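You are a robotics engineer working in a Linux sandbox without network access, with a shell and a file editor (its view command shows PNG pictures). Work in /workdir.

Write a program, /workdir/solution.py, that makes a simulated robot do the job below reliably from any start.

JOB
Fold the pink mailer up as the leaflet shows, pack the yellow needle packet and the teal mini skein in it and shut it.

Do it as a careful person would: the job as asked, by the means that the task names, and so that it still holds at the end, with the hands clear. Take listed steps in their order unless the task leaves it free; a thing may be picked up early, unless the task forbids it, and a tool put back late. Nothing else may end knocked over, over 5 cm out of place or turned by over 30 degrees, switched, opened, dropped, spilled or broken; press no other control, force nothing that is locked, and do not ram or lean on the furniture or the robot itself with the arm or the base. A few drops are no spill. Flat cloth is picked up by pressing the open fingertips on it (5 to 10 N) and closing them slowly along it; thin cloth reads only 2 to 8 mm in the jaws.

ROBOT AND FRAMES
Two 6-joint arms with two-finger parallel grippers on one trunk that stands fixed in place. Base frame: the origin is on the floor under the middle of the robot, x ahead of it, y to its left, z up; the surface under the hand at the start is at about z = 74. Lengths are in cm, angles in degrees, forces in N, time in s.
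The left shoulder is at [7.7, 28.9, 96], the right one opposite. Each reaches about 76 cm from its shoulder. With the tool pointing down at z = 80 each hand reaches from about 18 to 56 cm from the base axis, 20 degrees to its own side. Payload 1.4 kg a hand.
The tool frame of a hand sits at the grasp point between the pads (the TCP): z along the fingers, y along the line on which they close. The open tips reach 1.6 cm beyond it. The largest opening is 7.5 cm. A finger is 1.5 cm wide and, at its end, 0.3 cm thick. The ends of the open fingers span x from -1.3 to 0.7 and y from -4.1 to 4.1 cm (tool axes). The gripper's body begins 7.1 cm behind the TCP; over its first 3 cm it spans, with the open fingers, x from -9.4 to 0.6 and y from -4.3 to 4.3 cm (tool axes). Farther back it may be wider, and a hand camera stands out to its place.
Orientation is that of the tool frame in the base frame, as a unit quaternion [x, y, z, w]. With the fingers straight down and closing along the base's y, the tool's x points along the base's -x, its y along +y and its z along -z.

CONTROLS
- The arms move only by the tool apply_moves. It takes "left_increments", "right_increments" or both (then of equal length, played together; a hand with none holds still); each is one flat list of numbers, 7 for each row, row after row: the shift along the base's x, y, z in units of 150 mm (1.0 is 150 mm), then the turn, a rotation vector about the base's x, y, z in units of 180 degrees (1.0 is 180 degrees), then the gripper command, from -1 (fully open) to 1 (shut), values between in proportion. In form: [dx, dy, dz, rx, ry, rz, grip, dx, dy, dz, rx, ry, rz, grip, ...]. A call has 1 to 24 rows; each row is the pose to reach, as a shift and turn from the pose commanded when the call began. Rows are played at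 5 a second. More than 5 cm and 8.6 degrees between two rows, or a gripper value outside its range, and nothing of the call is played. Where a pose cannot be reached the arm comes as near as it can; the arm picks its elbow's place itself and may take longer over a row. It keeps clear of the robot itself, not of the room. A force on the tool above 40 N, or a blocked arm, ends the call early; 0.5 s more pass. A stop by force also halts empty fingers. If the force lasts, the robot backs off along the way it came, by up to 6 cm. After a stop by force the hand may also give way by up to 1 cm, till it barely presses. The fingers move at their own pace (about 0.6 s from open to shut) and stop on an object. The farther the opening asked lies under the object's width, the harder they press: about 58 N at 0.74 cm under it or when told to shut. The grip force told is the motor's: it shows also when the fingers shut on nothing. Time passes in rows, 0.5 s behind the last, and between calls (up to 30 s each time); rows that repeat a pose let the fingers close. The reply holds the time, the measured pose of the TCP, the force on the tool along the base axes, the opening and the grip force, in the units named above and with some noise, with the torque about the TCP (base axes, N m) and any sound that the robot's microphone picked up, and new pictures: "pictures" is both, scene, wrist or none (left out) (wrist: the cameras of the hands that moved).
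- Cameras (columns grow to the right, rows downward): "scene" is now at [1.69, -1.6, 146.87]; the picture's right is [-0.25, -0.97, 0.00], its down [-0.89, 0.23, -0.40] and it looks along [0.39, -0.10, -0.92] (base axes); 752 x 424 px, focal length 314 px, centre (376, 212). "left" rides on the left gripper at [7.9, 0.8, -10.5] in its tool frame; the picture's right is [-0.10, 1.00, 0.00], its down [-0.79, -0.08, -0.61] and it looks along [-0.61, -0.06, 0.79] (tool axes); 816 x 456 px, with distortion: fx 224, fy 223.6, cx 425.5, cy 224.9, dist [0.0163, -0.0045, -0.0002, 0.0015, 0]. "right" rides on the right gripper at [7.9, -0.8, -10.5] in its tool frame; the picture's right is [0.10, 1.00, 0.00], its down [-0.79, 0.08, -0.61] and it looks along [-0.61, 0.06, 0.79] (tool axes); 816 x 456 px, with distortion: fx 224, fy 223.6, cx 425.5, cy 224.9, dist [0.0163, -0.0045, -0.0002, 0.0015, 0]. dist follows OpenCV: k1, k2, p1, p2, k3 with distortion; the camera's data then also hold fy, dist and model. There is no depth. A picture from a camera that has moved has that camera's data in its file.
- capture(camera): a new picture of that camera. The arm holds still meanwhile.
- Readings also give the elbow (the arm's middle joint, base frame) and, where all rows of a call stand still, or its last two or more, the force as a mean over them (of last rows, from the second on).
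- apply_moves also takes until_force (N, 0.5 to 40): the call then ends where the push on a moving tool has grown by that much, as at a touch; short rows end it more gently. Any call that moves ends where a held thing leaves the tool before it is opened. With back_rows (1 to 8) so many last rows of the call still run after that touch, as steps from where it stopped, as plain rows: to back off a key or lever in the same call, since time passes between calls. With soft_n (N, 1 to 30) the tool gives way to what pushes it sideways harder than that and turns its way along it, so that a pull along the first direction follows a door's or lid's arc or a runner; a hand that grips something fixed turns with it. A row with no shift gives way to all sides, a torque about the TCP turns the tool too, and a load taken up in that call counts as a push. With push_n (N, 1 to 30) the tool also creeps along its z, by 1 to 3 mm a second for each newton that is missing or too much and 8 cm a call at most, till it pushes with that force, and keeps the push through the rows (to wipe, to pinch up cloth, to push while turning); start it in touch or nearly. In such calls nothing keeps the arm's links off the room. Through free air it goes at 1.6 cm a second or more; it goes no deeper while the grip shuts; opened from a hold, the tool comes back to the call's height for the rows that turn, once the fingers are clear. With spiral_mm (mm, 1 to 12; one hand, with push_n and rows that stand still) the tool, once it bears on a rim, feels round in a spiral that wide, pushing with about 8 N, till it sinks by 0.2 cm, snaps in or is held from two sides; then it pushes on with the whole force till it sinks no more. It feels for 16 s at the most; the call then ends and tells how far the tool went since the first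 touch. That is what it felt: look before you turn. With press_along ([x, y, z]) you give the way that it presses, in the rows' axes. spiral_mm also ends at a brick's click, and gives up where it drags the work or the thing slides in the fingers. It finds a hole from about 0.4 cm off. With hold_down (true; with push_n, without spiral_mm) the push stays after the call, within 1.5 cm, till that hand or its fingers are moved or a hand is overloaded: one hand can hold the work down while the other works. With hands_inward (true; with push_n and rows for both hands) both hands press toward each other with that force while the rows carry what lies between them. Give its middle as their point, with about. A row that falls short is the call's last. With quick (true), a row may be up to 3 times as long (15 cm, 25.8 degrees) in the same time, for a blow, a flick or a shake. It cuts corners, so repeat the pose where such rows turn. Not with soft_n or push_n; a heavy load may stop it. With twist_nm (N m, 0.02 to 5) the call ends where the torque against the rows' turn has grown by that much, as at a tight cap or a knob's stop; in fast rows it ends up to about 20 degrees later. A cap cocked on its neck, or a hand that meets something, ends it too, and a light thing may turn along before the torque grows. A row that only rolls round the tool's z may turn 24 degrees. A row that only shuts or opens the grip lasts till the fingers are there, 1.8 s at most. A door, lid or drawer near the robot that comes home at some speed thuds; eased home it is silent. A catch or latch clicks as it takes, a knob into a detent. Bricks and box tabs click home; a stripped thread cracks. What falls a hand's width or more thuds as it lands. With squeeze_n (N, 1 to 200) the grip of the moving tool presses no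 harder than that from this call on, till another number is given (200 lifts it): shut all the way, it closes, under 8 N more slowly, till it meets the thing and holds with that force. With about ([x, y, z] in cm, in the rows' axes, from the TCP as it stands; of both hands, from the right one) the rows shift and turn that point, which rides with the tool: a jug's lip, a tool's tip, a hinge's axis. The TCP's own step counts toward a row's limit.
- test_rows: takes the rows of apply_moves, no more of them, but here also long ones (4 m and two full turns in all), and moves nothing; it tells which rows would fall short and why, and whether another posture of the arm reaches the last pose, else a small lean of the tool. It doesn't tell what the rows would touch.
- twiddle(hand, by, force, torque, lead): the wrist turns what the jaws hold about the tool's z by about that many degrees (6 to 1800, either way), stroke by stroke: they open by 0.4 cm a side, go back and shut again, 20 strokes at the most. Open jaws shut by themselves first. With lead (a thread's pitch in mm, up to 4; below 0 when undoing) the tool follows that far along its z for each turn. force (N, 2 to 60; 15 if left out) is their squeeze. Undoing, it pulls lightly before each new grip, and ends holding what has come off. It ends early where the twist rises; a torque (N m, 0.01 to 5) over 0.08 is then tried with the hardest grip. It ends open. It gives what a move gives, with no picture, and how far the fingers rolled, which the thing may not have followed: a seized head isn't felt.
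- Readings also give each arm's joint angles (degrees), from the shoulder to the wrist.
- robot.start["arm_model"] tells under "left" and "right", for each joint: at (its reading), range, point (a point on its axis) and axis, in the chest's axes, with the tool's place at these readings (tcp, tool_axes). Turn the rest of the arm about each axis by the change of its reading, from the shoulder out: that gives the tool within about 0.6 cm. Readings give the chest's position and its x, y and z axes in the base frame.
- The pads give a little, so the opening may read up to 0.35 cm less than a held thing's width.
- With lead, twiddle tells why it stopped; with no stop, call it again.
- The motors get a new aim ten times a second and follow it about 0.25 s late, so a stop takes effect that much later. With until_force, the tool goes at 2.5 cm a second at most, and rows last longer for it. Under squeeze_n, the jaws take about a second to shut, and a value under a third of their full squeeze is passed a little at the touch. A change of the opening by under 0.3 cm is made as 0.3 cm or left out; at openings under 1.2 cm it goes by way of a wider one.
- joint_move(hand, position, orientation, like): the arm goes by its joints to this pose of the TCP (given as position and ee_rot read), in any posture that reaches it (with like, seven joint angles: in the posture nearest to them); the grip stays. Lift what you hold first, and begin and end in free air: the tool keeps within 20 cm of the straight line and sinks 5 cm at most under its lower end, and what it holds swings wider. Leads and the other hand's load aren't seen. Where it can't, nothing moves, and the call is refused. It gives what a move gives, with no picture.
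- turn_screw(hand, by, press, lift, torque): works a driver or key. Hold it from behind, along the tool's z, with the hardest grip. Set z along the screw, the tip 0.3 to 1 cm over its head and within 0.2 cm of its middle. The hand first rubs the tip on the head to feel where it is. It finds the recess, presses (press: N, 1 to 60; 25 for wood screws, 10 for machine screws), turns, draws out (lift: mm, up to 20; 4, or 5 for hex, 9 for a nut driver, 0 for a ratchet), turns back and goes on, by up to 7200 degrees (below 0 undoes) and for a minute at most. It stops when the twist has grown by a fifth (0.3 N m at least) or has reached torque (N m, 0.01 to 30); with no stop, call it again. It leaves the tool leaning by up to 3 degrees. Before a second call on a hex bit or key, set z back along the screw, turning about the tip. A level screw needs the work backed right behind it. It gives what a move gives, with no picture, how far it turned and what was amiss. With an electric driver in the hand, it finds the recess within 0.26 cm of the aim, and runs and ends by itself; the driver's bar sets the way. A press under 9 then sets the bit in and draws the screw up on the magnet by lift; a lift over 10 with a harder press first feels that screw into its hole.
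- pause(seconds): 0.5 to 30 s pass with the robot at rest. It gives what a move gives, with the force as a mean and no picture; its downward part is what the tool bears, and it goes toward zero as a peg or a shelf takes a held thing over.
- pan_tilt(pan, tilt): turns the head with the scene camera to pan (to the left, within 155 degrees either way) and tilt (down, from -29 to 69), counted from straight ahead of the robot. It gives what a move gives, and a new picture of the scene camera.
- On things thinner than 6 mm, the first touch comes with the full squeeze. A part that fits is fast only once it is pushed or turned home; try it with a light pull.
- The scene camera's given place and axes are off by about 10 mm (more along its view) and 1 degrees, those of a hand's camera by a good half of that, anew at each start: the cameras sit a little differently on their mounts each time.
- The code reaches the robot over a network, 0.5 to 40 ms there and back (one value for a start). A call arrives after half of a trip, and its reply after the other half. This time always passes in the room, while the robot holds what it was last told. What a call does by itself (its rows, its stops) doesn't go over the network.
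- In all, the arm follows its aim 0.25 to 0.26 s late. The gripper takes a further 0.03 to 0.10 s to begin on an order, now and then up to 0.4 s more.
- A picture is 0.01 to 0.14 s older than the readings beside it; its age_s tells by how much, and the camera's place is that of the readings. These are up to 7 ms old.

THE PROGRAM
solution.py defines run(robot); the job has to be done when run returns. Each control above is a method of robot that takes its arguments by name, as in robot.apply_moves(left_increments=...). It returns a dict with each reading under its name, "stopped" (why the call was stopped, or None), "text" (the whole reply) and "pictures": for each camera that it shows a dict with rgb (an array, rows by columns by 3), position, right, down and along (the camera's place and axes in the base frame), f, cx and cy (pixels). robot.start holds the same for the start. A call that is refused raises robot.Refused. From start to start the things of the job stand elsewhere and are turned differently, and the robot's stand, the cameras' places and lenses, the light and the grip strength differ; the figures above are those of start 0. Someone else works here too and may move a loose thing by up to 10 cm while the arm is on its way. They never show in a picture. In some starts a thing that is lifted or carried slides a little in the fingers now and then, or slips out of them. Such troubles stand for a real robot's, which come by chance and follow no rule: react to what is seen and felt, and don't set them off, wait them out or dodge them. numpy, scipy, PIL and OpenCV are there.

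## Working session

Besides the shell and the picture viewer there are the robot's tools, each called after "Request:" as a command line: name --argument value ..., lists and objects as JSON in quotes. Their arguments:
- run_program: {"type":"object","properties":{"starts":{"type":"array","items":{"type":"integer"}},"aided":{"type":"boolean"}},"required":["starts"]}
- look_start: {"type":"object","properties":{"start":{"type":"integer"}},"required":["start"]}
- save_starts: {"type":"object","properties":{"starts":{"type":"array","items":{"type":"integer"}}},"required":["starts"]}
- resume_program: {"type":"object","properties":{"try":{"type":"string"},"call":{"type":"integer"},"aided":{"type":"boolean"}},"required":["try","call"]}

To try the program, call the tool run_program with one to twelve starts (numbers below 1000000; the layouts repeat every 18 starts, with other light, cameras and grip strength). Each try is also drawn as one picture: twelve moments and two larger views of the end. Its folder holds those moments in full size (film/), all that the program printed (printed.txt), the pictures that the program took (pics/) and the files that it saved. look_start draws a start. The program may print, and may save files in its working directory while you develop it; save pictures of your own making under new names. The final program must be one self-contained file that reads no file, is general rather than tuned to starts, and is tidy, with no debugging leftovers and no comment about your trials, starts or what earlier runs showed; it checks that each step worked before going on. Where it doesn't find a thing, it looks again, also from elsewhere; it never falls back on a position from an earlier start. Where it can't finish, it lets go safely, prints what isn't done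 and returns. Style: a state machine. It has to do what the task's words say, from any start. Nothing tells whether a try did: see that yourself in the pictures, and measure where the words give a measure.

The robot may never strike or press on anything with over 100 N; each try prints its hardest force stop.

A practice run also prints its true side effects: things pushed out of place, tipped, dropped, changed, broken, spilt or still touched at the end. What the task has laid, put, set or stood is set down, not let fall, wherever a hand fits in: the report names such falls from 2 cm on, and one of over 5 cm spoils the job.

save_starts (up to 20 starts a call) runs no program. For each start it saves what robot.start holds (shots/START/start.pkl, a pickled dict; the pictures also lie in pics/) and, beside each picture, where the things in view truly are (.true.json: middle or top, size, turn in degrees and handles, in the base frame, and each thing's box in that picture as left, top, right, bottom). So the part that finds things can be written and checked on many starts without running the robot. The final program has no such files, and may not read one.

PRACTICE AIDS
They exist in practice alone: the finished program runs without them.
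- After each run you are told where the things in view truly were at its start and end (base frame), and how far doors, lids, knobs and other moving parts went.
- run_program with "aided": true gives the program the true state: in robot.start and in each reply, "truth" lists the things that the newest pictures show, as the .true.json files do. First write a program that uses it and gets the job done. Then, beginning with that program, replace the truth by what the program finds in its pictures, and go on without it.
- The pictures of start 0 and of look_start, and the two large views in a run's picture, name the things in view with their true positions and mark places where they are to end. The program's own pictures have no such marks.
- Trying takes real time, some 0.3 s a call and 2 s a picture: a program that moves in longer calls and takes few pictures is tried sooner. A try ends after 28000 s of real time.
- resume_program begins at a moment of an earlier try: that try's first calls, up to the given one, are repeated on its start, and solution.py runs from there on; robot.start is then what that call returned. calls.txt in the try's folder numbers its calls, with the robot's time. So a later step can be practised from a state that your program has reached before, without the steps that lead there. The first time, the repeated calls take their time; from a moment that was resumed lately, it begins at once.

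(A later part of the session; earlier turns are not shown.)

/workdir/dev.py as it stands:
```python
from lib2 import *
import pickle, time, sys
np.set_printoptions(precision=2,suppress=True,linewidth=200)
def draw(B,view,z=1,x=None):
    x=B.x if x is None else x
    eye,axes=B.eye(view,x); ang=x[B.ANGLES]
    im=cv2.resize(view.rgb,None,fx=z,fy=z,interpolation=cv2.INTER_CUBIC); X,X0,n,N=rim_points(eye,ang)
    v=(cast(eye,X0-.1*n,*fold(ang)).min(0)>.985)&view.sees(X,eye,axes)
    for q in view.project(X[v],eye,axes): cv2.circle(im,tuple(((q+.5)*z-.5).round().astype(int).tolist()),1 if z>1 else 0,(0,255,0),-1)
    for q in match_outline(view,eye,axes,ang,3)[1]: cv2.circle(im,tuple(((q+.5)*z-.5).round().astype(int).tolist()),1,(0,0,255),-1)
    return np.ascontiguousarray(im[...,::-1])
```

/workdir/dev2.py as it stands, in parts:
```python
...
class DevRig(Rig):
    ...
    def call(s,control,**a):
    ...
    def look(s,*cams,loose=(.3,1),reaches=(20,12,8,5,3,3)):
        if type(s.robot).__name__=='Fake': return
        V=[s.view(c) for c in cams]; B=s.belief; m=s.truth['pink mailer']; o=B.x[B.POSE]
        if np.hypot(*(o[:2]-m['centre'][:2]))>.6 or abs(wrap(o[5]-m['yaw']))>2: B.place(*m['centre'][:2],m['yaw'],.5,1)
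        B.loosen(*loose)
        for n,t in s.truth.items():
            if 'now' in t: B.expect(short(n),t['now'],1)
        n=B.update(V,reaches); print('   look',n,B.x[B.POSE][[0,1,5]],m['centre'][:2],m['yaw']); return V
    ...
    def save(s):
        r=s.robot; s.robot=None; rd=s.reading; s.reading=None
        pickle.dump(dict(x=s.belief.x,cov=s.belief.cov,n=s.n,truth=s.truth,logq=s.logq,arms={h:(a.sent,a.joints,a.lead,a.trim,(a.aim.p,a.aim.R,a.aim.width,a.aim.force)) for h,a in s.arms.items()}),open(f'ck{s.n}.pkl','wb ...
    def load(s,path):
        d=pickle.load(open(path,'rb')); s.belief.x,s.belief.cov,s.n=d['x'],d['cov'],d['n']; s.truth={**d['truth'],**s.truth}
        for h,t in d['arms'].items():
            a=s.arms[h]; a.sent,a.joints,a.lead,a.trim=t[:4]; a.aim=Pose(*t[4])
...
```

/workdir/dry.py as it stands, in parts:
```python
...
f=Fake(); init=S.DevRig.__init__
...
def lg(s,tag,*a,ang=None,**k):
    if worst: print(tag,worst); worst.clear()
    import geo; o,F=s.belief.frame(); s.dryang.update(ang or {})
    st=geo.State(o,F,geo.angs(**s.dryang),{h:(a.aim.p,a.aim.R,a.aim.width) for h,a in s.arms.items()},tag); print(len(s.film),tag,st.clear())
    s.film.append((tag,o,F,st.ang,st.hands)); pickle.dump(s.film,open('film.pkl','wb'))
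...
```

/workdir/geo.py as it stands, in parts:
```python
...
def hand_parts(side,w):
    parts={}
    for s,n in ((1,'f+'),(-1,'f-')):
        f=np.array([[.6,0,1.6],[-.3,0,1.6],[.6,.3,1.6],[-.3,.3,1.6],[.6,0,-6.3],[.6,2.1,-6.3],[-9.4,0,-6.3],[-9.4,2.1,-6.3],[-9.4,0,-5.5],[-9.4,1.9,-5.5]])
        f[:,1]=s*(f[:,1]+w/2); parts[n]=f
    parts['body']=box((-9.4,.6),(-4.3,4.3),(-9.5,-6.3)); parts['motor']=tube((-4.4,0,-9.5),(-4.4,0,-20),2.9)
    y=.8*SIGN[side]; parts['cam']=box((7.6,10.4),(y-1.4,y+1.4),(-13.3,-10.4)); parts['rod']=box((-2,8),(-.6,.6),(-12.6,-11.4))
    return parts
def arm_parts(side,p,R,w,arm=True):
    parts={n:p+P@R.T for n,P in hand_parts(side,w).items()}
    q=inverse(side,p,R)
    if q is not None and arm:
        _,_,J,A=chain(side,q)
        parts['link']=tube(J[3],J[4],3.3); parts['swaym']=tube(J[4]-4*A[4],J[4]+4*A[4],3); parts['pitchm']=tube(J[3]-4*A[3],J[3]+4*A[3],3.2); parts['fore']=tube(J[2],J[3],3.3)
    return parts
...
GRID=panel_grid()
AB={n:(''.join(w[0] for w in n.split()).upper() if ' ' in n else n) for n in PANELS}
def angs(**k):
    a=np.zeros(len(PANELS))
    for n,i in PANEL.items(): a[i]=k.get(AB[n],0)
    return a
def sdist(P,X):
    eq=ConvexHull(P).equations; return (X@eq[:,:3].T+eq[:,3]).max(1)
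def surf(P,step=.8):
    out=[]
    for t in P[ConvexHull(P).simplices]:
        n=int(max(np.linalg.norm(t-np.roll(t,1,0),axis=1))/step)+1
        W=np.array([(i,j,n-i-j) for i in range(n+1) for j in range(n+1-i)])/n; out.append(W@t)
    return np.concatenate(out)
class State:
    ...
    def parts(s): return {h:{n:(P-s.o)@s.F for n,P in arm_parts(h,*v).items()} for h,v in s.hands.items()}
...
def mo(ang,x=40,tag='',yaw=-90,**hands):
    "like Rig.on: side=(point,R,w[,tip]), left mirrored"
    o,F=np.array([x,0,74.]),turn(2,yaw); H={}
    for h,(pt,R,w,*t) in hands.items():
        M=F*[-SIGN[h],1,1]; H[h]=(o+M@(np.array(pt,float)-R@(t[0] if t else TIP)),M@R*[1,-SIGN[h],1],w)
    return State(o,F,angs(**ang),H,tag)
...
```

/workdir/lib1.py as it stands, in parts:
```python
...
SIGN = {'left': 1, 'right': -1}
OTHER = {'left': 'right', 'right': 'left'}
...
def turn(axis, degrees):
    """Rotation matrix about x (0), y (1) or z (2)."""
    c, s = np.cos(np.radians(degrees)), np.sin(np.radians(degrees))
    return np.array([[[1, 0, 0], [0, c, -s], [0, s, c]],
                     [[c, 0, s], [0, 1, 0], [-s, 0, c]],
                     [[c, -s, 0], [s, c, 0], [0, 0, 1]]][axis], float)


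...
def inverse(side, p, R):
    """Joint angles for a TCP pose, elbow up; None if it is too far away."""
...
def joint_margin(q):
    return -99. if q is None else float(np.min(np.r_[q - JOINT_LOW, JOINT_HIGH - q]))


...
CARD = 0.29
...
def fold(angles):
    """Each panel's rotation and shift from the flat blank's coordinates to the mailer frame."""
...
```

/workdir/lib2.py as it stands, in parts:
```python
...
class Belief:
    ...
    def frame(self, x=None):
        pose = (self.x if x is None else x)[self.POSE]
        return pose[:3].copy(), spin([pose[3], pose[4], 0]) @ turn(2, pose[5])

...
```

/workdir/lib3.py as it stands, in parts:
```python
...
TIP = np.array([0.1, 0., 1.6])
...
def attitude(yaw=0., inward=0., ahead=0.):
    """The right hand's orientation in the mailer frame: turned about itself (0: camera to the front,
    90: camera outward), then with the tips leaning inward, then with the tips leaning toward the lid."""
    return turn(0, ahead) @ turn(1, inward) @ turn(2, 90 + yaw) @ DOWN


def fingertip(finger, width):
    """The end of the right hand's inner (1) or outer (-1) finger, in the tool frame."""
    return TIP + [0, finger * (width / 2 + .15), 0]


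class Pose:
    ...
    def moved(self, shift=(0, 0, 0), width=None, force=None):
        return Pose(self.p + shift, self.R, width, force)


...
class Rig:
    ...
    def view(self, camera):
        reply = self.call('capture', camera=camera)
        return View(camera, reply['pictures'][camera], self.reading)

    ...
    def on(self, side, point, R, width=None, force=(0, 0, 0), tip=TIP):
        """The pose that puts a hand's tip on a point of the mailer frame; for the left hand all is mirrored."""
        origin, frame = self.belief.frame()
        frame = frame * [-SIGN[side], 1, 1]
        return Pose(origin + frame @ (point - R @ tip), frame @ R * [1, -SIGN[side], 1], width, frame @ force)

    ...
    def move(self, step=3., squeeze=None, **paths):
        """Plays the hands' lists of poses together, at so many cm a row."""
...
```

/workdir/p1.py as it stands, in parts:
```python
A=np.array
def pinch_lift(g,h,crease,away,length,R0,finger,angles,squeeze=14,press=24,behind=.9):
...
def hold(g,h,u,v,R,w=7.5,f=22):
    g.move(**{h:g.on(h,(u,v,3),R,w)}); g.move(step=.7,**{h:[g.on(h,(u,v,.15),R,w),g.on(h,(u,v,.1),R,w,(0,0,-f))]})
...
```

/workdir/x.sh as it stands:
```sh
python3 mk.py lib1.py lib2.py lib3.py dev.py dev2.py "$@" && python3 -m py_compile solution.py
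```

View /workdir/runs/026_start6/film.png

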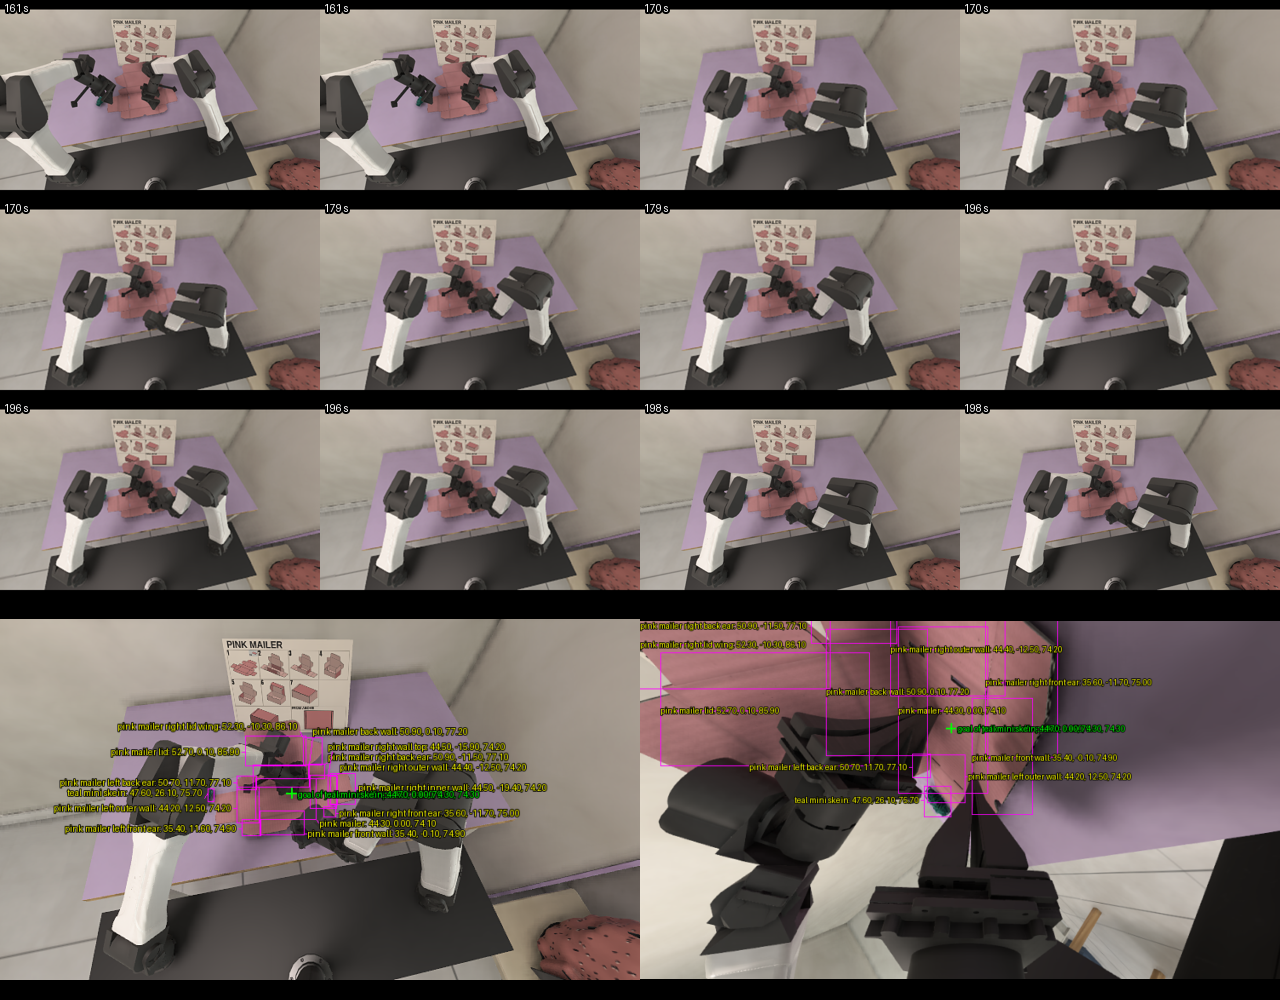

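```bash
cd /workdir; cat > e21.py <<'EOF'
def run(robot):
    g=DevRig(robot); g.load('/workdir/runs/024_start6/ck101.pkl')
    h='right'; U=6; RH=attitude(90,35,2); HP=(-4,1.8)
    def arc(a,f,back=0):
        ahead=np.interp(a,(10,50),(38,45)); psi=np.radians(max(a,90-ahead)); d=np.interp(a,(50,100),(.7,1.1)); w=np.interp(a,(60,130),(2.2,1.3)); inward=np.interp(a,(20,110),(8,38)); a=np.radians(a)
        n=A([0,np.sin(psi),np.cos(psi)]); p=A([U,-5.9-6.26*np.cos(a)+d*np.cos(psi),.15+6.26*np.sin(a)-d*np.sin(psi)])-.3*n+[0,-back,0]
        p[2]=max(p[2],.5)
        return g.on(h,p,attitude(90,inward,ahead),w,f*n,fingertip(1,w))
    def holder(fv,f=10): return g.on('left',(*HP,.2),RH,0,(0,-fv,-f))
    T=fingertip(1,2.2)
    g.move(right=arc(9,0,1).moved((0,0,3),2.2),left=g.on('left',(6,1.4,12),RH,0)); g.lg('ready',tr=T,ang=dict(front=10,back=79,RW=14))
    hold(g,'left',*HP,RH,0,10)
    g.move(step=.7,right=arc(9,0,1)); g.lg('before',tr=T)
    g.move(step=.5,right=arc(9,4),left=holder(1)); g.lg('under',tr=T)
    for a in (20,40,60,80,100,125,140):
        g.move(step=.8,right=[arc(x,5.5) for x in (a-10,a)],left=holder(2)); g.lg(f'a{a}',tr=T,ang=dict(front=a))
    g.call('pause',seconds=15);  g.lg('15s',tr=T)
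    g.move(step=1,right=[arc(x,0) for x in (120,100,80,60)],left=holder(0)); g.lg('back',tr=T,ang=dict(front=80))
    g.save()
EOF
sh x.sh p1.py e21.py; python3 dry.py | cut -c1-200 | sed 's/l.f.\/[bt][a-z]*:-0.. //g'
```

```text
0 ready 
1 before r.f-/front:0.6 r.swaym/platform:1.8
2 under r.f+/front:0.0 r.swaym/platform:2.2
3 a20 r.f+/front:0.0 r.swaym/platform:2.6
4 a40 r.f+/front:0.0
5 a60 r.f+/front:-0.0
6 a80 r.f+/front:-0.1 l.body/r.f-:3.5
7 a100 r.f+/front:-0.1 l.body/r.f-:2.5
8 a125 r.f+/front:-0.1 r.f-/front:0.2 l.body/r.f-:1.6
9 a140 r.f+/front:-0.1 r.f-/front:0.2 l.f-/r.f-:1.3
10 15s r.f+/front:-0.1 r.f-/front:0.2 l.f-/r.f-:1.3
11 back r.f-/front:-0.1
dry done {}
```

Request:
resume_program --try "024_start6" --call 101 --aided true

```text
start 6: the program ran to its end; ended at 196 s after 14 calls; force stops 0; side effects: kit box is still touched; picture: runs/027_start6/film.png
truly, at the start (base frame, cm): pink mailer middle [42.3, -0.2, 74.1], turned -72.0 degrees; yellow needle packet middle [32.3, -41.0, 74.8], turned -42.0 degrees; pink mailer inside top [42.7, -0.1, 74.3], turned -72.0 degrees; teal mini skein middle [47.6, 26.1, 75.7], turned -33.0 degrees; pink mailer left front ear middle [30.3, 8.1, 74.1], turned to -0.0 degrees (shut 90.0, open 0.0); pink mailer right front ear middle [37.4, -14.0, 74.1], turned to -0.0 degrees (shut 90.0, open 0.0); pink mailer left outer wall middle [38.5, 11.7, 74.1], turned to -0.0 degrees (shut 90.0, open 0.0); pink mailer left wall top middle [37.4, 15.0, 74.1], turned to 0.0 degrees (shut 90.0, open 0.0); pink mailer left inner wall middle [36.4, 18.3, 74.1], turned to 0.0 degrees (shut 90.0, open 0.0); pink mailer front wall middle [33.8, -3.0, 74.1], turned to 0.0 degrees (shut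 90.0, open 0.0); pink mailer right outer wall middle [46.2, -12.1, 74.1], turned to -0.0 degrees (shut 90.0, open 0.0); pink mailer right wall top middle [47.3, -15.4, 74.1], turned to 0.0 degrees (shut 90.0, open 0.0); pink mailer right inner wall middle [48.3, -18.7, 74.1], turned to 0.0 degrees (shut 90.0, open 0.0); pink mailer left back ear middle [47.3, 13.6, 74.1], turned to 0.0 degrees (shut 90.0, open 0.0); pink mailer back wall middle [51.0, 2.6, 74.1], turned to -0.0 degrees (shut 90.0, open 0.0); pink mailer right back ear middle [54.4, -8.5, 74.1], turned to 0.0 degrees (shut 90.0, open 0.0)
truly, at the end (base frame, cm): pink mailer middle [44.1, 0.0, 74.1], turned -88.0 degrees; yellow needle packet middle [32.3, -41.0, 74.8], turned -42.0 degrees; pink mailer inside top [44.5, 0.0, 74.3], turned -88.0 degrees; teal mini skein middle [47.6, 26.1, 75.7], turned -33.0 degrees; pink mailer back wall middle [50.7, 0.2, 77.2], turned to 77.7 degrees (shut 90.0, open 0.0); pink mailer front wall middle [37.9, -0.2, 77.3], turned to 84.2 degrees (shut 90.0, open 0.0); pink mailer right front ear middle [38.3, -11.8, 77.1], turned to -0.7 degrees (shut 90.0, open 0.0); pink mailer right outer wall middle [44.5, -12.5, 74.2], turned to 0.6 degrees (shut 90.0, open 0.0); pink mailer right back ear middle [51.0, -11.4, 77.1], turned to 0.5 degrees (shut 90.0, open 0.0); pink mailer lid middle [52.5, 0.3, 85.9], turned to 0.7 degrees (shut 90.0, open 0.0); pink mailer right wall top middle [44.6, -16.0, 74.2], turned to 0.9 degrees (shut 90.0, open 0.0); pink mailer right lid wing middle [52.3, -10.2, 86.1], turned to 13.5 degrees (shut 90.0, open 0.0); pink mailer left back ear middle [50.3, 11.8, 77.1], turned to -1.1 degrees (shut 90.0, open 0.0); pink mailer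 left outer wall middle [43.7, 12.5, 74.1], turned to 0.0 degrees (shut 90.0, open 0.0); pink mailer right inner wall middle [44.7, -19.4, 74.3], turned to 0.1 degrees (shut 90.0, open 0.0); pink mailer left front ear middle [37.5, 11.4, 77.1], turned to -0.7 degrees (shut 90.0, open 0.0)
truly, parts that move: pink mailer left front ear turns from 90 (shut) to 0 (open) degrees: -0 at the start, -13.7 to -0 on the way, -0.7 at the end; pink mailer right front ear turns from 90 (shut) to 0 (open) degrees: -0 at the start, -13.7 to 1.3 on the way, -0.7 at the end; pink mailer left outer wall turns from 90 (shut) to 0 (open) degrees: -0 at the start, -0 to 0.1 on the way, 0 at the end; pink mailer left wall top turns from 90 (shut) to 0 (open) degrees: 0 at the start, 0 to 0.3 on the way, 0.3 at the end; pink mailer left inner wall turns from 90 (shut) to 0 (open) degrees: 0 at the start, 0 to 0.1 on the way, 0.1 at the end; pink mailer front wall turns from 90 (shut) to 0 (open) degrees: 0 at the start, 0 to 141.4 on the way, 84.2 at the end; pink mailer right outer wall turns from 90 (shut) to 0 (open) degrees: -0 at the start, -0 to 0.6 on the way, 0.6 at the end; pink mailer right wall top turns from 90 (shut) to 0 (open) degrees: 0 at the start, 0 to 1.1 on the way, 0.9 at the end
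102 ready L [-5.9  1.4 12. ] [ 0 -3  0] R [  6.2 -13.5   3.1] [-1  0  1] [43.8, 0.2, 74.1] -90.0 0 back=79 front=9 LBE=-1 lid=1 RFE=1 RW=14 RT=1
105 before L [4.  1.3 0.3] [-2 -3 18] R [  6.4 -13.2   0.3] [ 1 -4  5] [43.8, 0.1, 74.1] -90.0 0 back=78 front=9 LBE=-1 lid=1 RFE=1 RW=14 RT=1
106 under L [4.  1.2 0.4] [ 0 -1 10] R [  5.6 -11.5   0.8] [ 2 -3  0] [43.8, 0.1, 74.1] -90.0 0 back=78 front=11 LBE=-1 lid=1 RFE=1 RW=14 RT=1
107 a20 L [4.  1.2 0.4] [-1  0 12] R [  5.7 -11.1   2. ] [-2 -1 -4] [43.8, 0.1, 74.1] -90.0 0 back=78 front=22 LBE=-1 lid=1 RFE=1 RW=14 RT=1
108 a40 L [4.1 1.2 0.4] [ 0  2 12] R [  6.1 -10.3   3.6] [-2 -2 -4] [43.8, 0.1, 74.2] -89.0 0 back=78 front=35 LBE=-1 lid=1 RFE=1 RW=14 RT=1
109 a60 L [4.1 1.4 0.4] [ 0  2 10] R [ 6.3 -8.8  4.8] [-1 -5 -2] [44.0, 0.0, 74.1] -88.0 0 back=78 front=52 LBE=-1 lid=1 RFE=1 RW=14 RT=1
110 a80 L [4.1 1.4 0.4] [ 0  1 11] R [ 6.4 -7.1  5.3] [ 1 -5  2] [44.0, 0.0, 74.1] -88.0 0 back=78 front=73 LBE=-1 lid=1 RFE=1 RW=14 RT=1
111 a100 L [4.1 1.4 0.4] [ 0  2 11] R [ 6.4 -5.2  5. ] [ 1 -4  3] [44.0, 0.0, 74.1] -88.0 0 back=78 front=97 LBE=-1 lid=1 RFE=1 RW=14 RT=1
112 a125 L [4.1 1.4 0.4] [ 0  0 10] R [ 6.3 -3.   4.2] [ 1 -3  4] [44.0, 0.0, 74.1] -88.0 0 back=78 front=127 LBE=-1 lid=1 RFE=1 RW=14 RT=1
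113 a140 L [4.1 1.4 0.4] [ 0  2 10] R [ 6.3 -2.1  3.4] [ 5 -9 10] [44.1, 0.0, 74.1] -88.0 0 back=78 front=140 LBE=-1 LFE=-9 lid=1 RFE=-9 RW=14 RT=1
114 15s L [4.1 1.5 0.3] [ 0  2 11] R [ 6.2 -2.1  3.4] [ 3 -5  5] [44.1, 0.0, 74.1] -88.0 0 back=78 front=141 LBE=-1 LFE=-14 lid=1 RFE=-14 RW=14 RT=1
115 back L [4.1 1.6 0.4] [-1 -1  9] R [ 5.4 -8.9  4.8] [1 1 1] [44.1, 0.0, 74.1] -88.0 0 back=78 front=84 LBE=-1 LFE=-1 lid=1 RFE=-1 RW=14 RT=1
saved 115
```

```bash
cd /workdir
cat > opt.py <<'EOF'
# offline: which attitude keeps a hand clear?
from geo import *
@functools.lru_cache(None)
def eqs(side,w): return {n:ConvexHull(P).equations for n,P in hand_parts(side,w).items()}
COARSE=[g[::2] for g in GRID]
def cloud(ang):
    T,S=fold(angs(**ang)); X=[g@t.T+d for g,t,d in zip(COARSE,T,S)]
    return np.concatenate(X),np.concatenate([np.full(len(x),i) for i,x in enumerate(X)])
def score(X,idx,side,pt,R,w,tip=TIP,x=44,near=1.6,other=None,say=False):
    M=np.diag([-SIGN[side],1,1.]); pt=np.array(pt,float); p=M@(pt-R@tip); Rm=M@R*[1,-SIGN[side],1]; F=turn(2,-90); o=np.array([x,0,74.])
    q=inverse(side,o+F@p,F@Rm); res={'q':-9 if q is None else min(joint_margin(q)/8,(q[2]-28)/8)}
    if res['q']<0 and not say: return res['q']
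    keep=np.linalg.norm(X-M@pt,axis=1)>near; L=(X[keep]-p)@Rm; I=idx[keep]; m=(abs(L[:,1])<8)&(L[:,2]<4)&(L[:,2]>-24)&(abs(L[:,0])<13); L,I=L[m],I[m]; names=list(AB.values())
    O=None if other is None else (other-p)@Rm
    for n,E in eqs(side,w).items():
        if len(L):
            d=(L@E[:,:3].T+E[:,3]).max(1)-CARD/2
            if n[0]=='f': d=d*np.clip(3/np.linalg.norm(L-tip,axis=1),.4,3)*2.5
            k=d.argmin(); res[n+'/'+names[I[k]]]=d[k]
        if O is not None: res[n+'/other']=(O@E[:,:3].T+E[:,3]).max(1).min()-1
    for n,P in arm_parts(side,o+F@p,F@Rm,w).items():
        z=P[:,2]-74
        res[n+'/table']=(z[4:] if n in('f+','f-') else z).min()
        res[n+'/plat']=np.maximum(P[:,0]-16,P[:,2]-84).min()-1
        if n in('link','swaym','pitchm','fore'):
            Q=(P-o)@F; c=Q.mean(0); mm=np.linalg.norm(X-c,axis=1)<(16 if n=='fore' else 9)
            if mm.any(): res[n+'/card']=sdist(Q,X[mm]).min()
    if say: return ' '.join(f'{k}:{v:.1f}' for k,v in sorted(res.items(),key=lambda t:t[1])[:3])
    return min(res.values())
def hand_cloud(side,pt,R,w,x=44,tip=TIP):
    st=mo({},x,**{side:(pt,R,w,tip)}); return np.concatenate([surf(P,1.5) for n,P in st.parts()[side].items() if n!='fore'])
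def best(ang,pt,w=0,tip=TIP,side='right',yaws=range(-105,151,15),inw=range(-30,61,15),ahd=range(-30,61,15),top=5,**k):
    X,idx=cloud(ang); r=sorted(((score(X,idx,side,pt,attitude(*a),w,tip,**k),a) for a in itertools.product(yaws,inw,ahd)),reverse=True)
    for s,a in r[:top]: print('  ',a,score(X,idx,side,pt,attitude(*a),w,tip,say=True,**k))
def check(ang,pt,a,w=0,tip=TIP,side='right',**k):
    X,idx=cloud(ang); return score(X,idx,side,pt,attitude(*a) if len(np.shape(a))==1 else a,w,tip,say=True,**k)
EOF
cat > t10.py <<'EOF'
from opt import *
base=dict(front=84,back=79,RW=14)
O=hand_cloud('left',(2,0,.5),attitude(90,35,2),0)
def ear(end,e,r=4.3,z=2.6,off=.5):
    c,s=np.cos(np.radians(e)),np.sin(np.radians(e)); return (9+r*c+off*s,end*(5.9+.15*z-r*s+off*c),z)
for end,n,extra in ((1,'RBE',{}),(-1,'RFE',dict(RBE=80))):
    for e in (0,45,90,140):
        t=time.time(); print(n,e,np.round(ear(end,e),1)); best({**base,**extra,n:e},ear(end,e),other=O,top=4,inw=range(0,61,15),ahd=range(-30,46,15),yaws=range(-105,136,30))
EOF
time python3 t10.py
```

```text
RBE 0 [13.3  6.8  2.6]
   (-105, 15, 45) q:0.4 f+/RBE:0.8 body/RI:1.2
   (75, 30, 45) f-/RBE:0.2 f+/RBE:1.6 body/RW:1.7
   (105, 30, 45) body/RFE:0.1 f-/RBE:0.2 f+/RBE:1.6
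   (105, 0, 45) body/other:0.1 f-/RBE:0.4 body/front:0.4
RBE 45 [12.4  3.6  2.6]
   (15, 60, -15) body/RI:1.7 f+/RBE:1.8 body/table:2.3
   (15, 60, 0) f+/RBE:1.6 body/RI:1.6 body/table:2.8
   (15, 60, 15) body/RI:1.6 f+/RBE:1.9 cam/table:2.0
   (45, 60, -15) body/RW:1.4 f+/RW:2.4 cam/table:2.5
RBE 90 [9.5 2.  2.6]
   (-15, 30, 45) body/RW:2.1 f+/RBE:2.1 f-/RW:2.1
   (-45, 45, 30) body/RW:2.0 f+/RBE:2.1 f-/RO:2.7
   (-75, 30, 15) f+/RBE:1.7 body/RW:1.7 f-/RBE:2.4
   (-45, 45, 45) body/RT:1.7 f+/RBE:1.8 body/table:2.8
RBE 140 [6.  3.1 2.6]
   (75, 45, 30) f-/RBE:1.2 cam/RI:1.3 f+/other:1.5
   (-75, 30, 30) body/RW:1.0 cam/other:1.7 f-/RO:2.3
   (-15, 15, 45) f+/RBE:0.9 f-/RBE:1.5 body/RW:1.6
   (15, 30, 45) body/RW:0.9 cam/RFE:1.0 f+/RBE:1.2
RFE 0 [13.3 -6.8  2.6]
   (105, 0, 45) swaym/plat:2.3 f-/RFE:2.5 f+/front:3.1
   (105, 15, 45) f-/RFE:1.9 swaym/plat:2.1 q:2.3
   (75, 30, 45) q:1.8 f-/RFE:2.1 f+/RFE:2.7
   (75, 15, 45) f-/RFE:1.5 f+/RFE:2.1 q:2.6
RFE 45 [12.4 -3.6  2.6]
   (-75, 30, 45) f-/RI:2.4 body/table:2.6 f+/RFE:2.8
   (105, 45, 45) q:2.2 f-/RFE:2.3 f+/RFE:2.7
   (-75, 15, 45) f+/RFE:2.1 q:2.7 f-/RFE:3.1
   (-45, 15, 45) f+/RFE:2.0 f-/RFE:2.7 q:3.1
RFE 90 [ 9.5 -2.   2.6]
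   (-15, 45, 30) f+/RBE:2.4 f-/RBE:2.4 body/RW:2.4
   (-45, 45, 30) body/RI:2.0 f+/RFE:2.4 f-/RT:2.7
   (-45, 45, 45) body/RI:2.0 f+/RFE:2.4 body/table:2.8
   (-75, 30, 0) f+/RFE:1.7 f-/RFE:2.3 body/RI:3.4
RFE 140 [ 6.  -3.1  2.6]
   (75, 45, -15) f+/RFE:0.9 body/RW:1.2 swaym/card:1.3
   (-75, 30, -15) f-/RFE:0.8 body/RBE:1.2 f+/RBE:1.6
   (-45, 60, 45) f+/RFE:0.8 body/RO:0.8 f-/RFE:1.1
   (-75, 30, 0) f-/RFE:0.6 f+/RFE:1.7 body/RBE:2.6
real	0m11.485s
user	0m22.482s
sys	0m0.070s
```

```bash
cd /workdir; cat >> p1.py <<'EOF'
RH=attitude(90,35,2)
def park(g,h,w=0): return g.on(h,(19,-5,14),attitude(10,20,10),w)
def hold_base(g,h,u=2,v=0,f=10,R=RH):
    g.move(**{h:[g.on(h,(u+5,v,11),R,0),g.on(h,(u,v,4),R,0)]}); g.move(step=.7,**{h:[g.on(h,(u,v,.3),R,0),g.on(h,(u,v,.2),R,0,(0,0,-f))]})
def leave_base(g,h,u=2,v=0,R=RH):
    g.move(step=1.5,**{h:[g.on(h,(u,v,.6),R,0),g.on(h,(u,v,4),R,0)]}); g.move(**{h:[g.on(h,(u+5,v,11),R,0),park(g,h)]})
def ear_arc(g,h,end,e,f=0,r=4.3,z=2.6,off=.5):
    c,s=np.cos(np.radians(e)),np.sin(np.radians(e))
    ahead=np.interp(e,(0,140),(5,25) if end>0 else (22,-8))
    return g.on(h,(9+r*c+off*s,end*(5.9+.15*z-r*s+off*c),z),attitude(-75,np.interp(e,(0,60),(40,30)) if end>0 else 30,ahead),0,(-f*s,-f*c*end,0))
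def ears(g,h,top=140,wait=10):
    S=h[0].upper(); F=g.belief.frame()[1]; out=F[:,0]*-SIGN[h]
    for end,n in ((1,S+'BE'),(-1,S+'FE')):
        p=ear_arc(g,h,end,-14)
        if end>0: g.move(**{h:[p.moved(8*out-4*F[:,1]+[0,0,7]),p.moved(5*out+[0,0,1])]}); g.lg('beside'); g.move(step=1.5,**{h:p})
        else: g.move(**{h:p.moved([0,0,6])}); g.lg('above'); g.move(step=1.5,**{h:p})
        g.lg('behind')
        for a in (45,90,top):
            g.move(step=.8,**{h:[ear_arc(g,h,end,x,2) for x in (a-30,a-15,a)]}); g.lg(f'e{a}',ang={n:a})
        g.call('pause',seconds=wait)
        g.move(step=1.2,**{h:[ear_arc(g,h,end,x) for x in (120,100,80,55)]}); g.lg('back',ang={n:80})
        g.move(**{h:ear_arc(g,h,end,55).moved(2*out+[0,0,6])}); g.lg('up')
EOF
cat > e22.py <<'EOF'
def run(robot):
    g=DevRig(robot); g.load('/workdir/runs/027_start6/ck115.pkl')
    g.move(right=[g.arms['right'].aim.moved((-1,0,3)),park(g,'right')]); g.lg('start',ang=dict(front=84,back=78,RW=14))
    leave_base(g,'left',-4,1.6); g.view('scene'); g.look('right','left')
    hold_base(g,'left'); ears(g,'right')
    g.move(right=park(g,'right')); leave_base(g,'left'); g.lg('parked'); g.view('scene'); g.look('right','left'); g.save()
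    hold_base(g,'right'); ears(g,'left')
    g.move(left=park(g,'left')); leave_base(g,'right'); g.view('scene'); g.look('right','left'); g.lg('parked'); g.save()
EOF
cat > d.sh <<'EOF'
sh x.sh p1.py "$@"; python3 dry.py | sed -E 's/[lr].f.\/(base|table):-?0.. ?//g' | grep -E '[a-z]\.|UNRE|Error|done|\{' | cut -c1-220
EOF
sh d.sh e22.py
```

```text
2 behind r.f+/RBE:0.4 r.f-/RBE:-0.3
3 e45 r.f+/RBE:-0.1 r.f-/RBE:-0.2
4 e90 r.f+/RBE:-0.1 r.f-/RBE:-0.1
5 e140 r.f+/RBE:0.1 r.f-/RBE:0.2 l.body/r.cam:3.0
9 behind r.f+/RFE:0.6
10 e45 r.f+/RFE:0.0 r.f-/RFE:0.2
11 e90 r.f+/RFE:-0.1 r.f-/RFE:-0.0
12 e140 r.f+/RFE:-0.0 r.f-/RFE:-0.1
17 behind l.f+/LBE:-0.3 l.f-/LBE:0.3 
18 e45 l.f+/LBE:-0.2 l.f-/LBE:-0.1 
19 e90 l.f+/LBE:-0.0 l.f-/LBE:-0.1 
20 e140 l.f+/LBE:0.2 l.f-/LBE:0.1 
25 e45 l.f+/LFE:0.2 l.f-/LFE:0.0 
26 e90 l.f+/LFE:-0.0 l.f-/LFE:-0.0 
27 e140 l.f+/LFE:-0.2 l.f-/LFE:0.0 
dry done {}
```

```bash
cd /workdir; sed -i 's/p=ear_arc(g,h,end,-14)/p=ear_arc(g,h,end,-26 if end>0 else -16)/; s/(5,25) if end>0/(0,25) if end>0/' p1.py; sh d.sh e22.py | grep -E 'behind|beside|done'
```

```text
2 behind r.f-/RBE:0.4
17 behind l.f+/LBE:0.5 
dry done {}
```

Request:
resume_program --try "027_start6" --call 115 --aided true

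```text
start 6: the program ran to its end; ended at 328 s after 54 calls; force stops 0; side effects: none; picture: runs/028_start6/film.png
truly, at the start (base frame, cm): pink mailer middle [42.3, -0.2, 74.1], turned -72.0 degrees; yellow needle packet middle [32.3, -41.0, 74.8], turned -42.0 degrees; pink mailer inside top [42.7, -0.1, 74.3], turned -72.0 degrees; teal mini skein middle [47.6, 26.1, 75.7], turned -33.0 degrees; pink mailer left front ear middle [30.3, 8.1, 74.1], turned to -0.0 degrees (shut 90.0, open 0.0); pink mailer right front ear middle [37.4, -14.0, 74.1], turned to -0.0 degrees (shut 90.0, open 0.0); pink mailer left outer wall middle [38.5, 11.7, 74.1], turned to -0.0 degrees (shut 90.0, open 0.0); pink mailer left wall top middle [37.4, 15.0, 74.1], turned to 0.0 degrees (shut 90.0, open 0.0); pink mailer left inner wall middle [36.4, 18.3, 74.1], turned to 0.0 degrees (shut 90.0, open 0.0); pink mailer front wall middle [33.8, -3.0, 74.1], turned to 0.0 degrees (shut 90.0, open 0.0); pink mailer right outer wall middle [46.2, -12.1, 74.1], turned to -0.0 degrees (shut 90.0, open 0.0); pink mailer right wall top middle [47.3, -15.4, 74.1], turned to 0.0 degrees (shut 90.0, open 0.0); pink mailer right inner wall middle [48.3, -18.7, 74.1], turned to 0.0 degrees (shut 90.0, open 0.0); pink mailer left back ear middle [47.3, 13.6, 74.1], turned to 0.0 degrees (shut 90.0, open 0.0); pink mailer back wall middle [51.0, 2.6, 74.1], turned to -0.0 degrees (shut 90.0, open 0.0); pink mailer right back ear middle [54.4, -8.5, 74.1], turned to 0.0 degrees (shut 90.0, open 0.0)
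truly, at the end (base frame, cm): pink mailer middle [44.1, 0.0, 74.1], turned -88.0 degrees; yellow needle packet middle [32.3, -41.0, 74.8], turned -42.0 degrees; pink mailer inside top [44.5, 0.0, 74.3], turned -88.0 degrees; teal mini skein middle [43.4, 24.3, 75.8], turned -57.0 degrees; pink mailer left front ear middle [39.7, 9.1, 77.7], turned to 85.0 degrees (shut 90.0, open 0.0); pink mailer right front ear middle [40.3, -9.4, 77.7], turned to 84.5 degrees (shut 90.0, open 0.0); pink mailer left inner wall middle [43.5, 19.4, 74.2], turned to -0.0 degrees (shut 90.0, open 0.0); pink mailer right inner wall middle [44.8, -19.4, 74.3], turned to 0.1 degrees (shut 90.0, open 0.0); pink mailer left wall top middle [43.6, 16.0, 74.2], turned to 0.0 degrees (shut 90.0, open 0.0); pink mailer right wall top middle [44.7, -15.9, 74.2], turned to 0.8 degrees (shut 90.0, open 0.0); pink mailer right lid wing middle [53.5, -10.1, 85.9], turned to 13.4 degrees (shut 90.0, open 0.0); pink mailer left outer wall middle [43.7, 12.5, 74.2], turned to 0.0 degrees (shut 90.0, open 0.0); pink mailer right outer wall middle [44.6, -12.5, 74.2], turned to 0.4 degrees (shut 90.0, open 0.0); pink mailer left lid wing middle [53.3, 10.9, 85.7], turned to 0.0 degrees (shut 90.0, open 0.0); pink mailer left back ear middle [48.1, 9.5, 77.8], turned to 83.2 degrees (shut 90.0, open 0.0); pink mailer right back ear middle [48.7, -9.2, 77.8], turned to 82.6 degrees (shut 90.0, open 0.0)
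truly, parts that move: pink mailer left front ear turns from 90 (shut) to 0 (open) degrees: -0 at the start, -13.7 to 143 on the way, 85 at the end; pink mailer right front ear turns from 90 (shut) to 0 (open) degrees: -0 at the start, -13.7 to 142 on the way, 84.5 at the end; pink mailer left outer wall turns from 90 (shut) to 0 (open) degrees: -0 at the start, -0 to 0.1 on the way, 0 at the end; pink mailer left wall top turns from 90 (shut) to 0 (open) degrees: 0 at the start, 0 to 0.3 on the way, 0 at the end; pink mailer left inner wall turns from 90 (shut) to 0 (open) degrees: 0 at the start, 0 to 0.1 on the way, -0 at the end; pink mailer front wall turns from 90 (shut) to 0 (open) degrees: 0 at the start, 0 to 141.4 on the way, 75.4 at the end; pink mailer right outer wall turns from 90 (shut) to 0 (open) degrees: -0 at the start, -0 to 0.6 on the way, 0.4 at the end; pink mailer right wall top turns from 90 (shut) to 0 (open) degrees: 0 at the start, 0 to 1.1 on the way, 0.8 at the end
.04 -88.08] [44.1, 0.0] -88.0
saved 145
148 beside L [-17.7   8.7   3.6] [ 1 -2  0] R [ 2.2 -0.4  0.3] [ 3 -1 20] [44.1, 0.0, 74.1] -88.0 0 back=75 front=75 LBE=-1 LFE=-1 lid=-1 RBE=83 RFE=84 RW=13 RT=1
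149 behind L [-12.7   8.4   2.3] [ 0 -1  1] R [ 2.2 -0.4  0.3] [ 3 -1 20] [44.1, 0.0, 74.1] -88.0 0 back=75 front=75 LBE=-1 LFE=-1 lid=-1 RBE=83 RFE=84 RW=13 RT=1
150 e45 L [-12.1   3.3   2.7] [-1  3  1] R [ 2.1 -0.4  0.3] [ 5 -2 19] [44.1, 0.0, 74.1] -88.0 0 back=82 front=75 LBE=52 LFE=-1 lid=-1 RBE=83 RFE=84 RW=13 RT=1
151 e90 L [-9.2  1.7  2.6] [-1  2 -2] R [ 2.1 -0.4  0.3] [ 3 -2 20] [44.1, 0.0, 74.1] -88.0 0 back=82 front=75 LBE=93 LFE=-1 lid=-1 RBE=83 RFE=84 RW=13 RT=1
152 e140 L [-5.8  3.5  2.9] [-1 -1  1] R [ 2.1 -0.4  0.3] [ 3 -2 20] [44.1, 0.0, 74.1] -88.0 0 back=74 front=75 LBE=138 LFE=-1 lid=-1 RBE=83 RFE=84 RW=13 RT=1
154 back L [-11.9   3.4   2.6] [-1 -2  1] R [ 2.1 -0.4  0.3] [ 3 -1 20] [44.1, 0.0, 74.1] -88.0 0 back=73 front=75 LBE=83 LFE=-1 lid=-1 RBE=83 RFE=84 RW=13 RT=1
155 up L [-13.9   3.4   8.5] [ 0  0 -1] R [ 2.1 -0.4  0.3] [ 4 -3 20] [44.1, 0.0, 74.1] -88.0 0 back=73 front=75 LBE=83 LFE=-1 lid=-1 RBE=83 RFE=84 RW=13 RT=1
156 above L [-13.2  -8.5   8.3] [-1  1  0] R [ 2.1 -0.4  0.3] [ 4 -1 20] [44.1, 0.0, 74.1] -88.0 0 back=73 front=75 LBE=83 LFE=-1 lid=-1 RBE=83 RFE=84 RW=13 RT=1
157 behind L [-13.2  -8.3   2.4] [0 0 0] R [ 2.1 -0.4  0.3] [ 4 -3 19] [44.1, 0.0, 74.1] -88.0 0 back=73 front=75 LBE=83 LFE=-1 lid=-1 RBE=83 RFE=84 RW=13 RT=1
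158 e45 L [-12.3  -3.2   2.8] [-2 -2  0] R [ 2.1 -0.4  0.3] [ 3 -1 21] [44.1, 0.0, 74.1] -88.0 0 back=73 front=91 LBE=83 LFE=43 lid=-1 RBE=83 RFE=84 RW=13 RT=1
159 e90 L [-9.2 -1.7  2.7] [-2 -2  1] R [ 2.1 -0.4  0.3] [ 3 -1 19] [44.1, 0.0, 74.1] -88.0 0 back=73 front=84 LBE=83 LFE=94 lid=-1 RBE=83 RFE=84 RW=13 RT=1
160 e140 L [-5.9 -3.4  2.6] [-1  0  0] R [ 2.1 -0.4  0.3] [ 3 -2 20] [44.1, 0.0, 74.1] -88.0 0 back=73 front=76 LBE=83 LFE=142 lid=-1 RBE=83 RFE=84 RW=13 RT=1
162 back L [-11.9  -3.5   2.4] [ 0  1 -2] R [ 2.1 -0.4  0.3] [ 4 -1 20] [44.1, 0.0, 74.1] -88.0 0 back=73 front=75 LBE=83 LFE=85 lid=-1 RBE=83 RFE=84 RW=13 RT=1
163 up L [-13.8  -2.8   8.5] [ 0  0 -1] R [ 2.1 -0.4  0.3] [ 4 -3 20] [44.1, 0.0, 74.1] -88.0 0 back=73 front=75 LBE=83 LFE=85 lid=-1 RBE=83 RFE=84 RW=13 RT=1
   look 337 [ 44.05  -0.09 -88.19] [44.1, 0.0] -88.0
169 parked L [-19.1  -5.3  13.8] [0 2 1] R [18.9 -5.1 14. ] [0 2 0] [44.1, 0.0, 74.1] -88.0 0 back=73 front=75 LBE=83 LFE=85 lid=-1 RBE=83 RFE=84 RW=13 RT=1
saved 169
```

```bash
cd /workdir; head -22 runs/028_start6/printed.txt | sed -E 's/L \[.*\] R /R /' | cut -c1-170
```

```text
116 start R [19.1 -4.6 14. ] [ 1 -1  0] [44.1, 0.0, 74.1] -88.0 0 back=78 front=84 LBE=-1 LFE=-1 lid=1 RFE=-1 RW=14 RT=1
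   look 410 [ 44.05   0.02 -88.04] [44.1, 0.0] -88.0
124 beside R [17.7  8.8  3.6] [ 1 -3  0] [44.1, 0.0, 74.1] -88.0 0 back=78 front=84 LBE=-1 LFE=-1 lid=1 RFE=-1 RW=14 RT=1
125 behind R [12.7  8.4  2.4] [ 0  2 -1] [44.1, 0.0, 74.1] -88.0 0 back=78 front=84 LBE=-1 LFE=-1 lid=1 RFE=-1 RW=14 RT=1
126 e45 R [12.1  3.   2.6] [ 1  2 -1] [44.1, 0.0, 74.1] -88.0 0 back=83 front=84 LBE=-1 LFE=-1 lid=1 RBE=53 RFE=-1 RW=14 RT=1
127 e90 R [9.3 1.7 2.6] [ 2  2 -1] [44.1, 0.0, 74.1] -88.0 0 back=82 front=84 LBE=-1 LFE=-1 lid=1 RBE=94 RFE=-1 RW=14 RT=1
128 e140 R [5.9 3.1 2.6] [ 1 -1  1] [44.1, 0.0, 74.1] -88.0 0 back=75 front=84 LBE=-1 LFE=-1 lid=-1 RBE=138 RFE=-1 RW=14 RT=1
130 back R [11.9  3.4  2.7] [ 0 -2  1] [44.1, 0.0, 74.1] -88.0 0 back=75 front=84 LBE=-1 LFE=-1 lid=-1 RBE=83 RFE=-1 RW=13 RT=1
131 up R [13.9  3.3  8.6] [0 0 0] [44.1, 0.0, 74.1] -88.0 0 back=75 front=84 LBE=-1 LFE=-1 lid=-1 RBE=83 RFE=-1 RW=13 RT=1
132 above R [13.1 -8.3  8.4] [ 0  1 -1] [44.1, 0.0, 74.1] -88.0 0 back=75 front=84 LBE=-1 LFE=-1 lid=-1 RBE=83 RFE=-1 RW=13 RT=1
133 behind R [13.1 -8.4  2.3] [1 1 1] [44.1, 0.0, 74.1] -88.0 0 back=75 front=84 LBE=-1 LFE=-1 lid=-1 RBE=83 RFE=-1 RW=13 RT=1
134 e45 R [12.2 -3.2  2.7] [ 0 -1  0] [44.1, 0.0, 74.1] -88.0 0 back=75 front=90 LBE=-1 LFE=-1 lid=-1 RBE=83 RFE=46 RW=13 RT=1
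135 e90 R [ 9.3 -1.8  2.7] [ 1 -2  1] [44.1, 0.0, 74.1] -88.0 0 back=75 front=84 LBE=-1 LFE=-1 lid=-1 RBE=83 RFE=94 RW=13 RT=1
136 e140 R [ 5.9 -3.4  2.6] [ 0 -1  0] [44.1, 0.0, 74.1] -88.0 0 back=75 front=76 LBE=-1 LFE=-1 lid=-1 RBE=83 RFE=141 RW=13 RT=1
138 back R [12.  -3.4  2.5] [ 0  1 -2] [44.1, 0.0, 74.1] -88.0 0 back=75 front=75 LBE=-1 LFE=-1 lid=-1 RBE=83 RFE=84 RW=13 RT=1
139 up R [13.9 -2.7  8.6] [ 0  0 -1] [44.1, 0.0, 74.1] -88.0 0 back=75 front=75 LBE=-1 LFE=-1 lid=-1 RBE=83 RFE=84 RW=13 RT=1
142 parked R [19.1 -5.3 13.9] [ 0  1 -1] [44.1, 0.0, 74.1] -88.0 0 back=75 front=75 LBE=-1 LFE=-1 lid=-1 RBE=83 RFE=84 RW=13 RT=1
   look 347 [ 44.03  -0.04 -88.08] [44.1, 0.0] -88.0
saved 145
148 beside R [ 2.2 -0.4  0.3] [ 3 -1 20] [44.1, 0.0, 74.1] -88.0 0 back=75 front=75 LBE=-1 LFE=-1 lid=-1 RBE=83 RFE=84 RW=13 RT=1
149 behind R [ 2.2 -0.4  0.3] [ 3 -1 20] [44.1, 0.0, 74.1] -88.0 0 back=75 front=75 LBE=-1 LFE=-1 lid=-1 RBE=83 RFE=84 RW=13 RT=1
150 e45 R [ 2.1 -0.4  0.3] [ 5 -2 19] [44.1, 0.0, 74.1] -88.0 0 back=82 front=75 LBE=52 LFE=-1 lid=-1 RBE=83 RFE=84 RW=13 RT=1
```

```bash
cd /workdir
cat >> p1.py <<'EOF'
def chain_pt(al,be,ga,r):
    p=A([9.33,CARD/2]); t=0
    for a,l in ((al,6.3),(be,.7),(ga,r)): t+=np.radians(a); p=p+l*A([np.cos(t),np.sin(t)])
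    return p,t
def roll_pose(g,h,al,bg,lean,w,ahead,f=0,r=4.8,v=0):
    p,t=chain_pt(al,bg/2,bg/2,r); n=A([-np.sin(t),np.cos(t)]); p=p-.35*n
    return g.on(h,(p[0],v,p[1]),attitude(0,lean,ahead),w,(f*n[0],0,f*n[1]),fingertip(1,w))
def scoop_pose(g,h,al,bg,back=0,f=0,d=.9):
    p,t=chain_pt(al,bg/2,bg/2,6.07); psi=max(t,np.radians(51)); n=A([-np.sin(psi),np.cos(psi)]); p=p-d*A([np.cos(psi),np.sin(psi)])-.45*n+[back,0]
    return g.on(h,(p[0],0,max(p[1],.65)),attitude(0,52,10),0,(f*n[0],0,f*n[1]))
def side_wall(g,h):
    S=h[0].upper(); o=OTHER[h]; an=lambda a,b:{S+'O':a,S+'T':b/2,S+'I':b/2}; T=lambda w:{'t'+h[0]:fingertip(1,w)}
    pinch_lift(g,h,(16.33,0),(1,0),6.07,attitude(0,0,22),1,(6,12,18,24,30,35),behind=.6,press=22,squeeze=14)
    g.move(**{h:scoop_pose(g,h,0,14,1.2).moved((0,0,4),0)}); g.look(h); g.save()
    hold_base(g,o,3,0)
    g.move(step=1,**{h:scoop_pose(g,h,0,14,1.2)}); g.lg('before',ang=an(0,14))
    g.move(step=.6,**{h:[scoop_pose(g,h,0,14,0,1),scoop_pose(g,h,5,22,0,1.5),scoop_pose(g,h,15,26,0,1.5)]}); g.lg('a15',ang=an(15,26))
    g.move(step=1,**{h:[scoop_pose(g,h,25,28,0,1.5,1.1),roll_pose(g,h,40,28,50,0,10,1.5)]}); g.lg('a40',ang=an(40,28))
    for al,bg,lean,w,ah in ((55,28,48,3.5,15),(70,28,46,7.5,20),(90,30,45,7.5,25),(90,50,42,7.5,28),(90,70,38,7.5,30),(90,90,33,7.3,30),(90,110,20,6,30),(90,130,8,4.8,30),(90,150,0,3.4,30)):
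        g.move(step=.8,**{h:roll_pose(g,h,al,bg,lean,w,ah,2)}); g.lg(f'r{al}/{bg}',ang=an(al,bg),**T(w))
    g.save()
    P=lambda w:g.on(h,(9.65,0,1.6),attitude(0,0,30),w,(0,0,0),fingertip(-1,max(w,1)))
    g.move(step=.5,squeeze=20,**{h:P(2)}); g.lg('w2',ang=an(90,168))
    g.move(step=.5,squeeze=30,**{h:P(0)}); g.call('pause',seconds=2); g.lg(f'w{g.reading[h+"_grip_width"]}',ang=an(90,180))
    g.move(step=.5,squeeze=200,**{h:P(1).moved(width=4)}); g.lg('open'); g.move(**{h:P(1).moved((0,0,7),4)}); g.look(h); g.lg('up'); g.save()
EOF
cat > e23.py <<'EOF'
def run(robot):
    g=DevRig(robot); g.load('/workdir/runs/028_start6/ck169.pkl'); g.lg('start',ang=dict(front=75,back=73,RW=14,RBE=83,RFE=84,LBE=83,LFE=84))
    side_wall(g,'right')
EOF
sh d.sh e23.py
```

```text
2 pinched r.f+/RI:-0.2 r.f-/RI:-0.2 
3 th6 w3.00 r.f+/RI:-0.1 r.f-/RI:0.0
4 th12 w3.00 r.f+/RI:0.0 r.f-/RI:0.3
5 th18 w3.00 r.f+/RI:0.1
6 th24 w3.00 r.f+/RI:0.2
7 th30 w3.00 r.f+/RI:0.3
8 th35 w3.00 r.f+/RI:0.3
11 a15 r.f+/RI:-0.1 r.f-/RI:0.3
12 a40 r.f+/RI:0.0 r.f-/RI:0.2
13 r55/28 r.f+/RI:0.0
14 r70/28 r.f+/RI:0.1
15 r90/30 r.f+/RI:0.1
16 r90/50 r.f+/RI:-0.0
17 r90/70 r.f+/RI:-0.0
18 r90/90 r.f+/RI:-0.0 r.f-/RBE:0.3
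19 r90/110 r.f+/RI:-0.0 r.f-/RBE:0.0 r.f-/RO:0.3
20 r90/130 r.f+/RI:-0.0 r.f-/RFE:0.2 r.f-/RBE:0.1 r.f-/RO:0.2 r.f-/RT:0.4 l.f+/r.body:3.1
21 r90/150 r.f+/RI:-0.0 r.f-/RFE:-0.2 r.f-/RBE:0.1 r.f-/RO:0.0 r.f-/RT:0.0 l.f+/r.body:2.8
22 w2 r.f+/RI:-0.1 r.f-/RFE:-0.2 r.f-/RBE:-0.3 r.f-/RO:0.0 r.f-/RT:0.0 l.f+/r.body:3.5
23 w0.0 r.f+/RFE:0.2 r.f+/RBE:0.5 r.f+/RO:0.2 r.f+/RT:-0.5 r.f+/RI:-0.5 r.f-/RFE:-0.7 r.f-/RBE:-0.3 r.f-/RO:-0.5 r.f-/RT:-0.5 r.f-/RI:0.2
dry done {}
```

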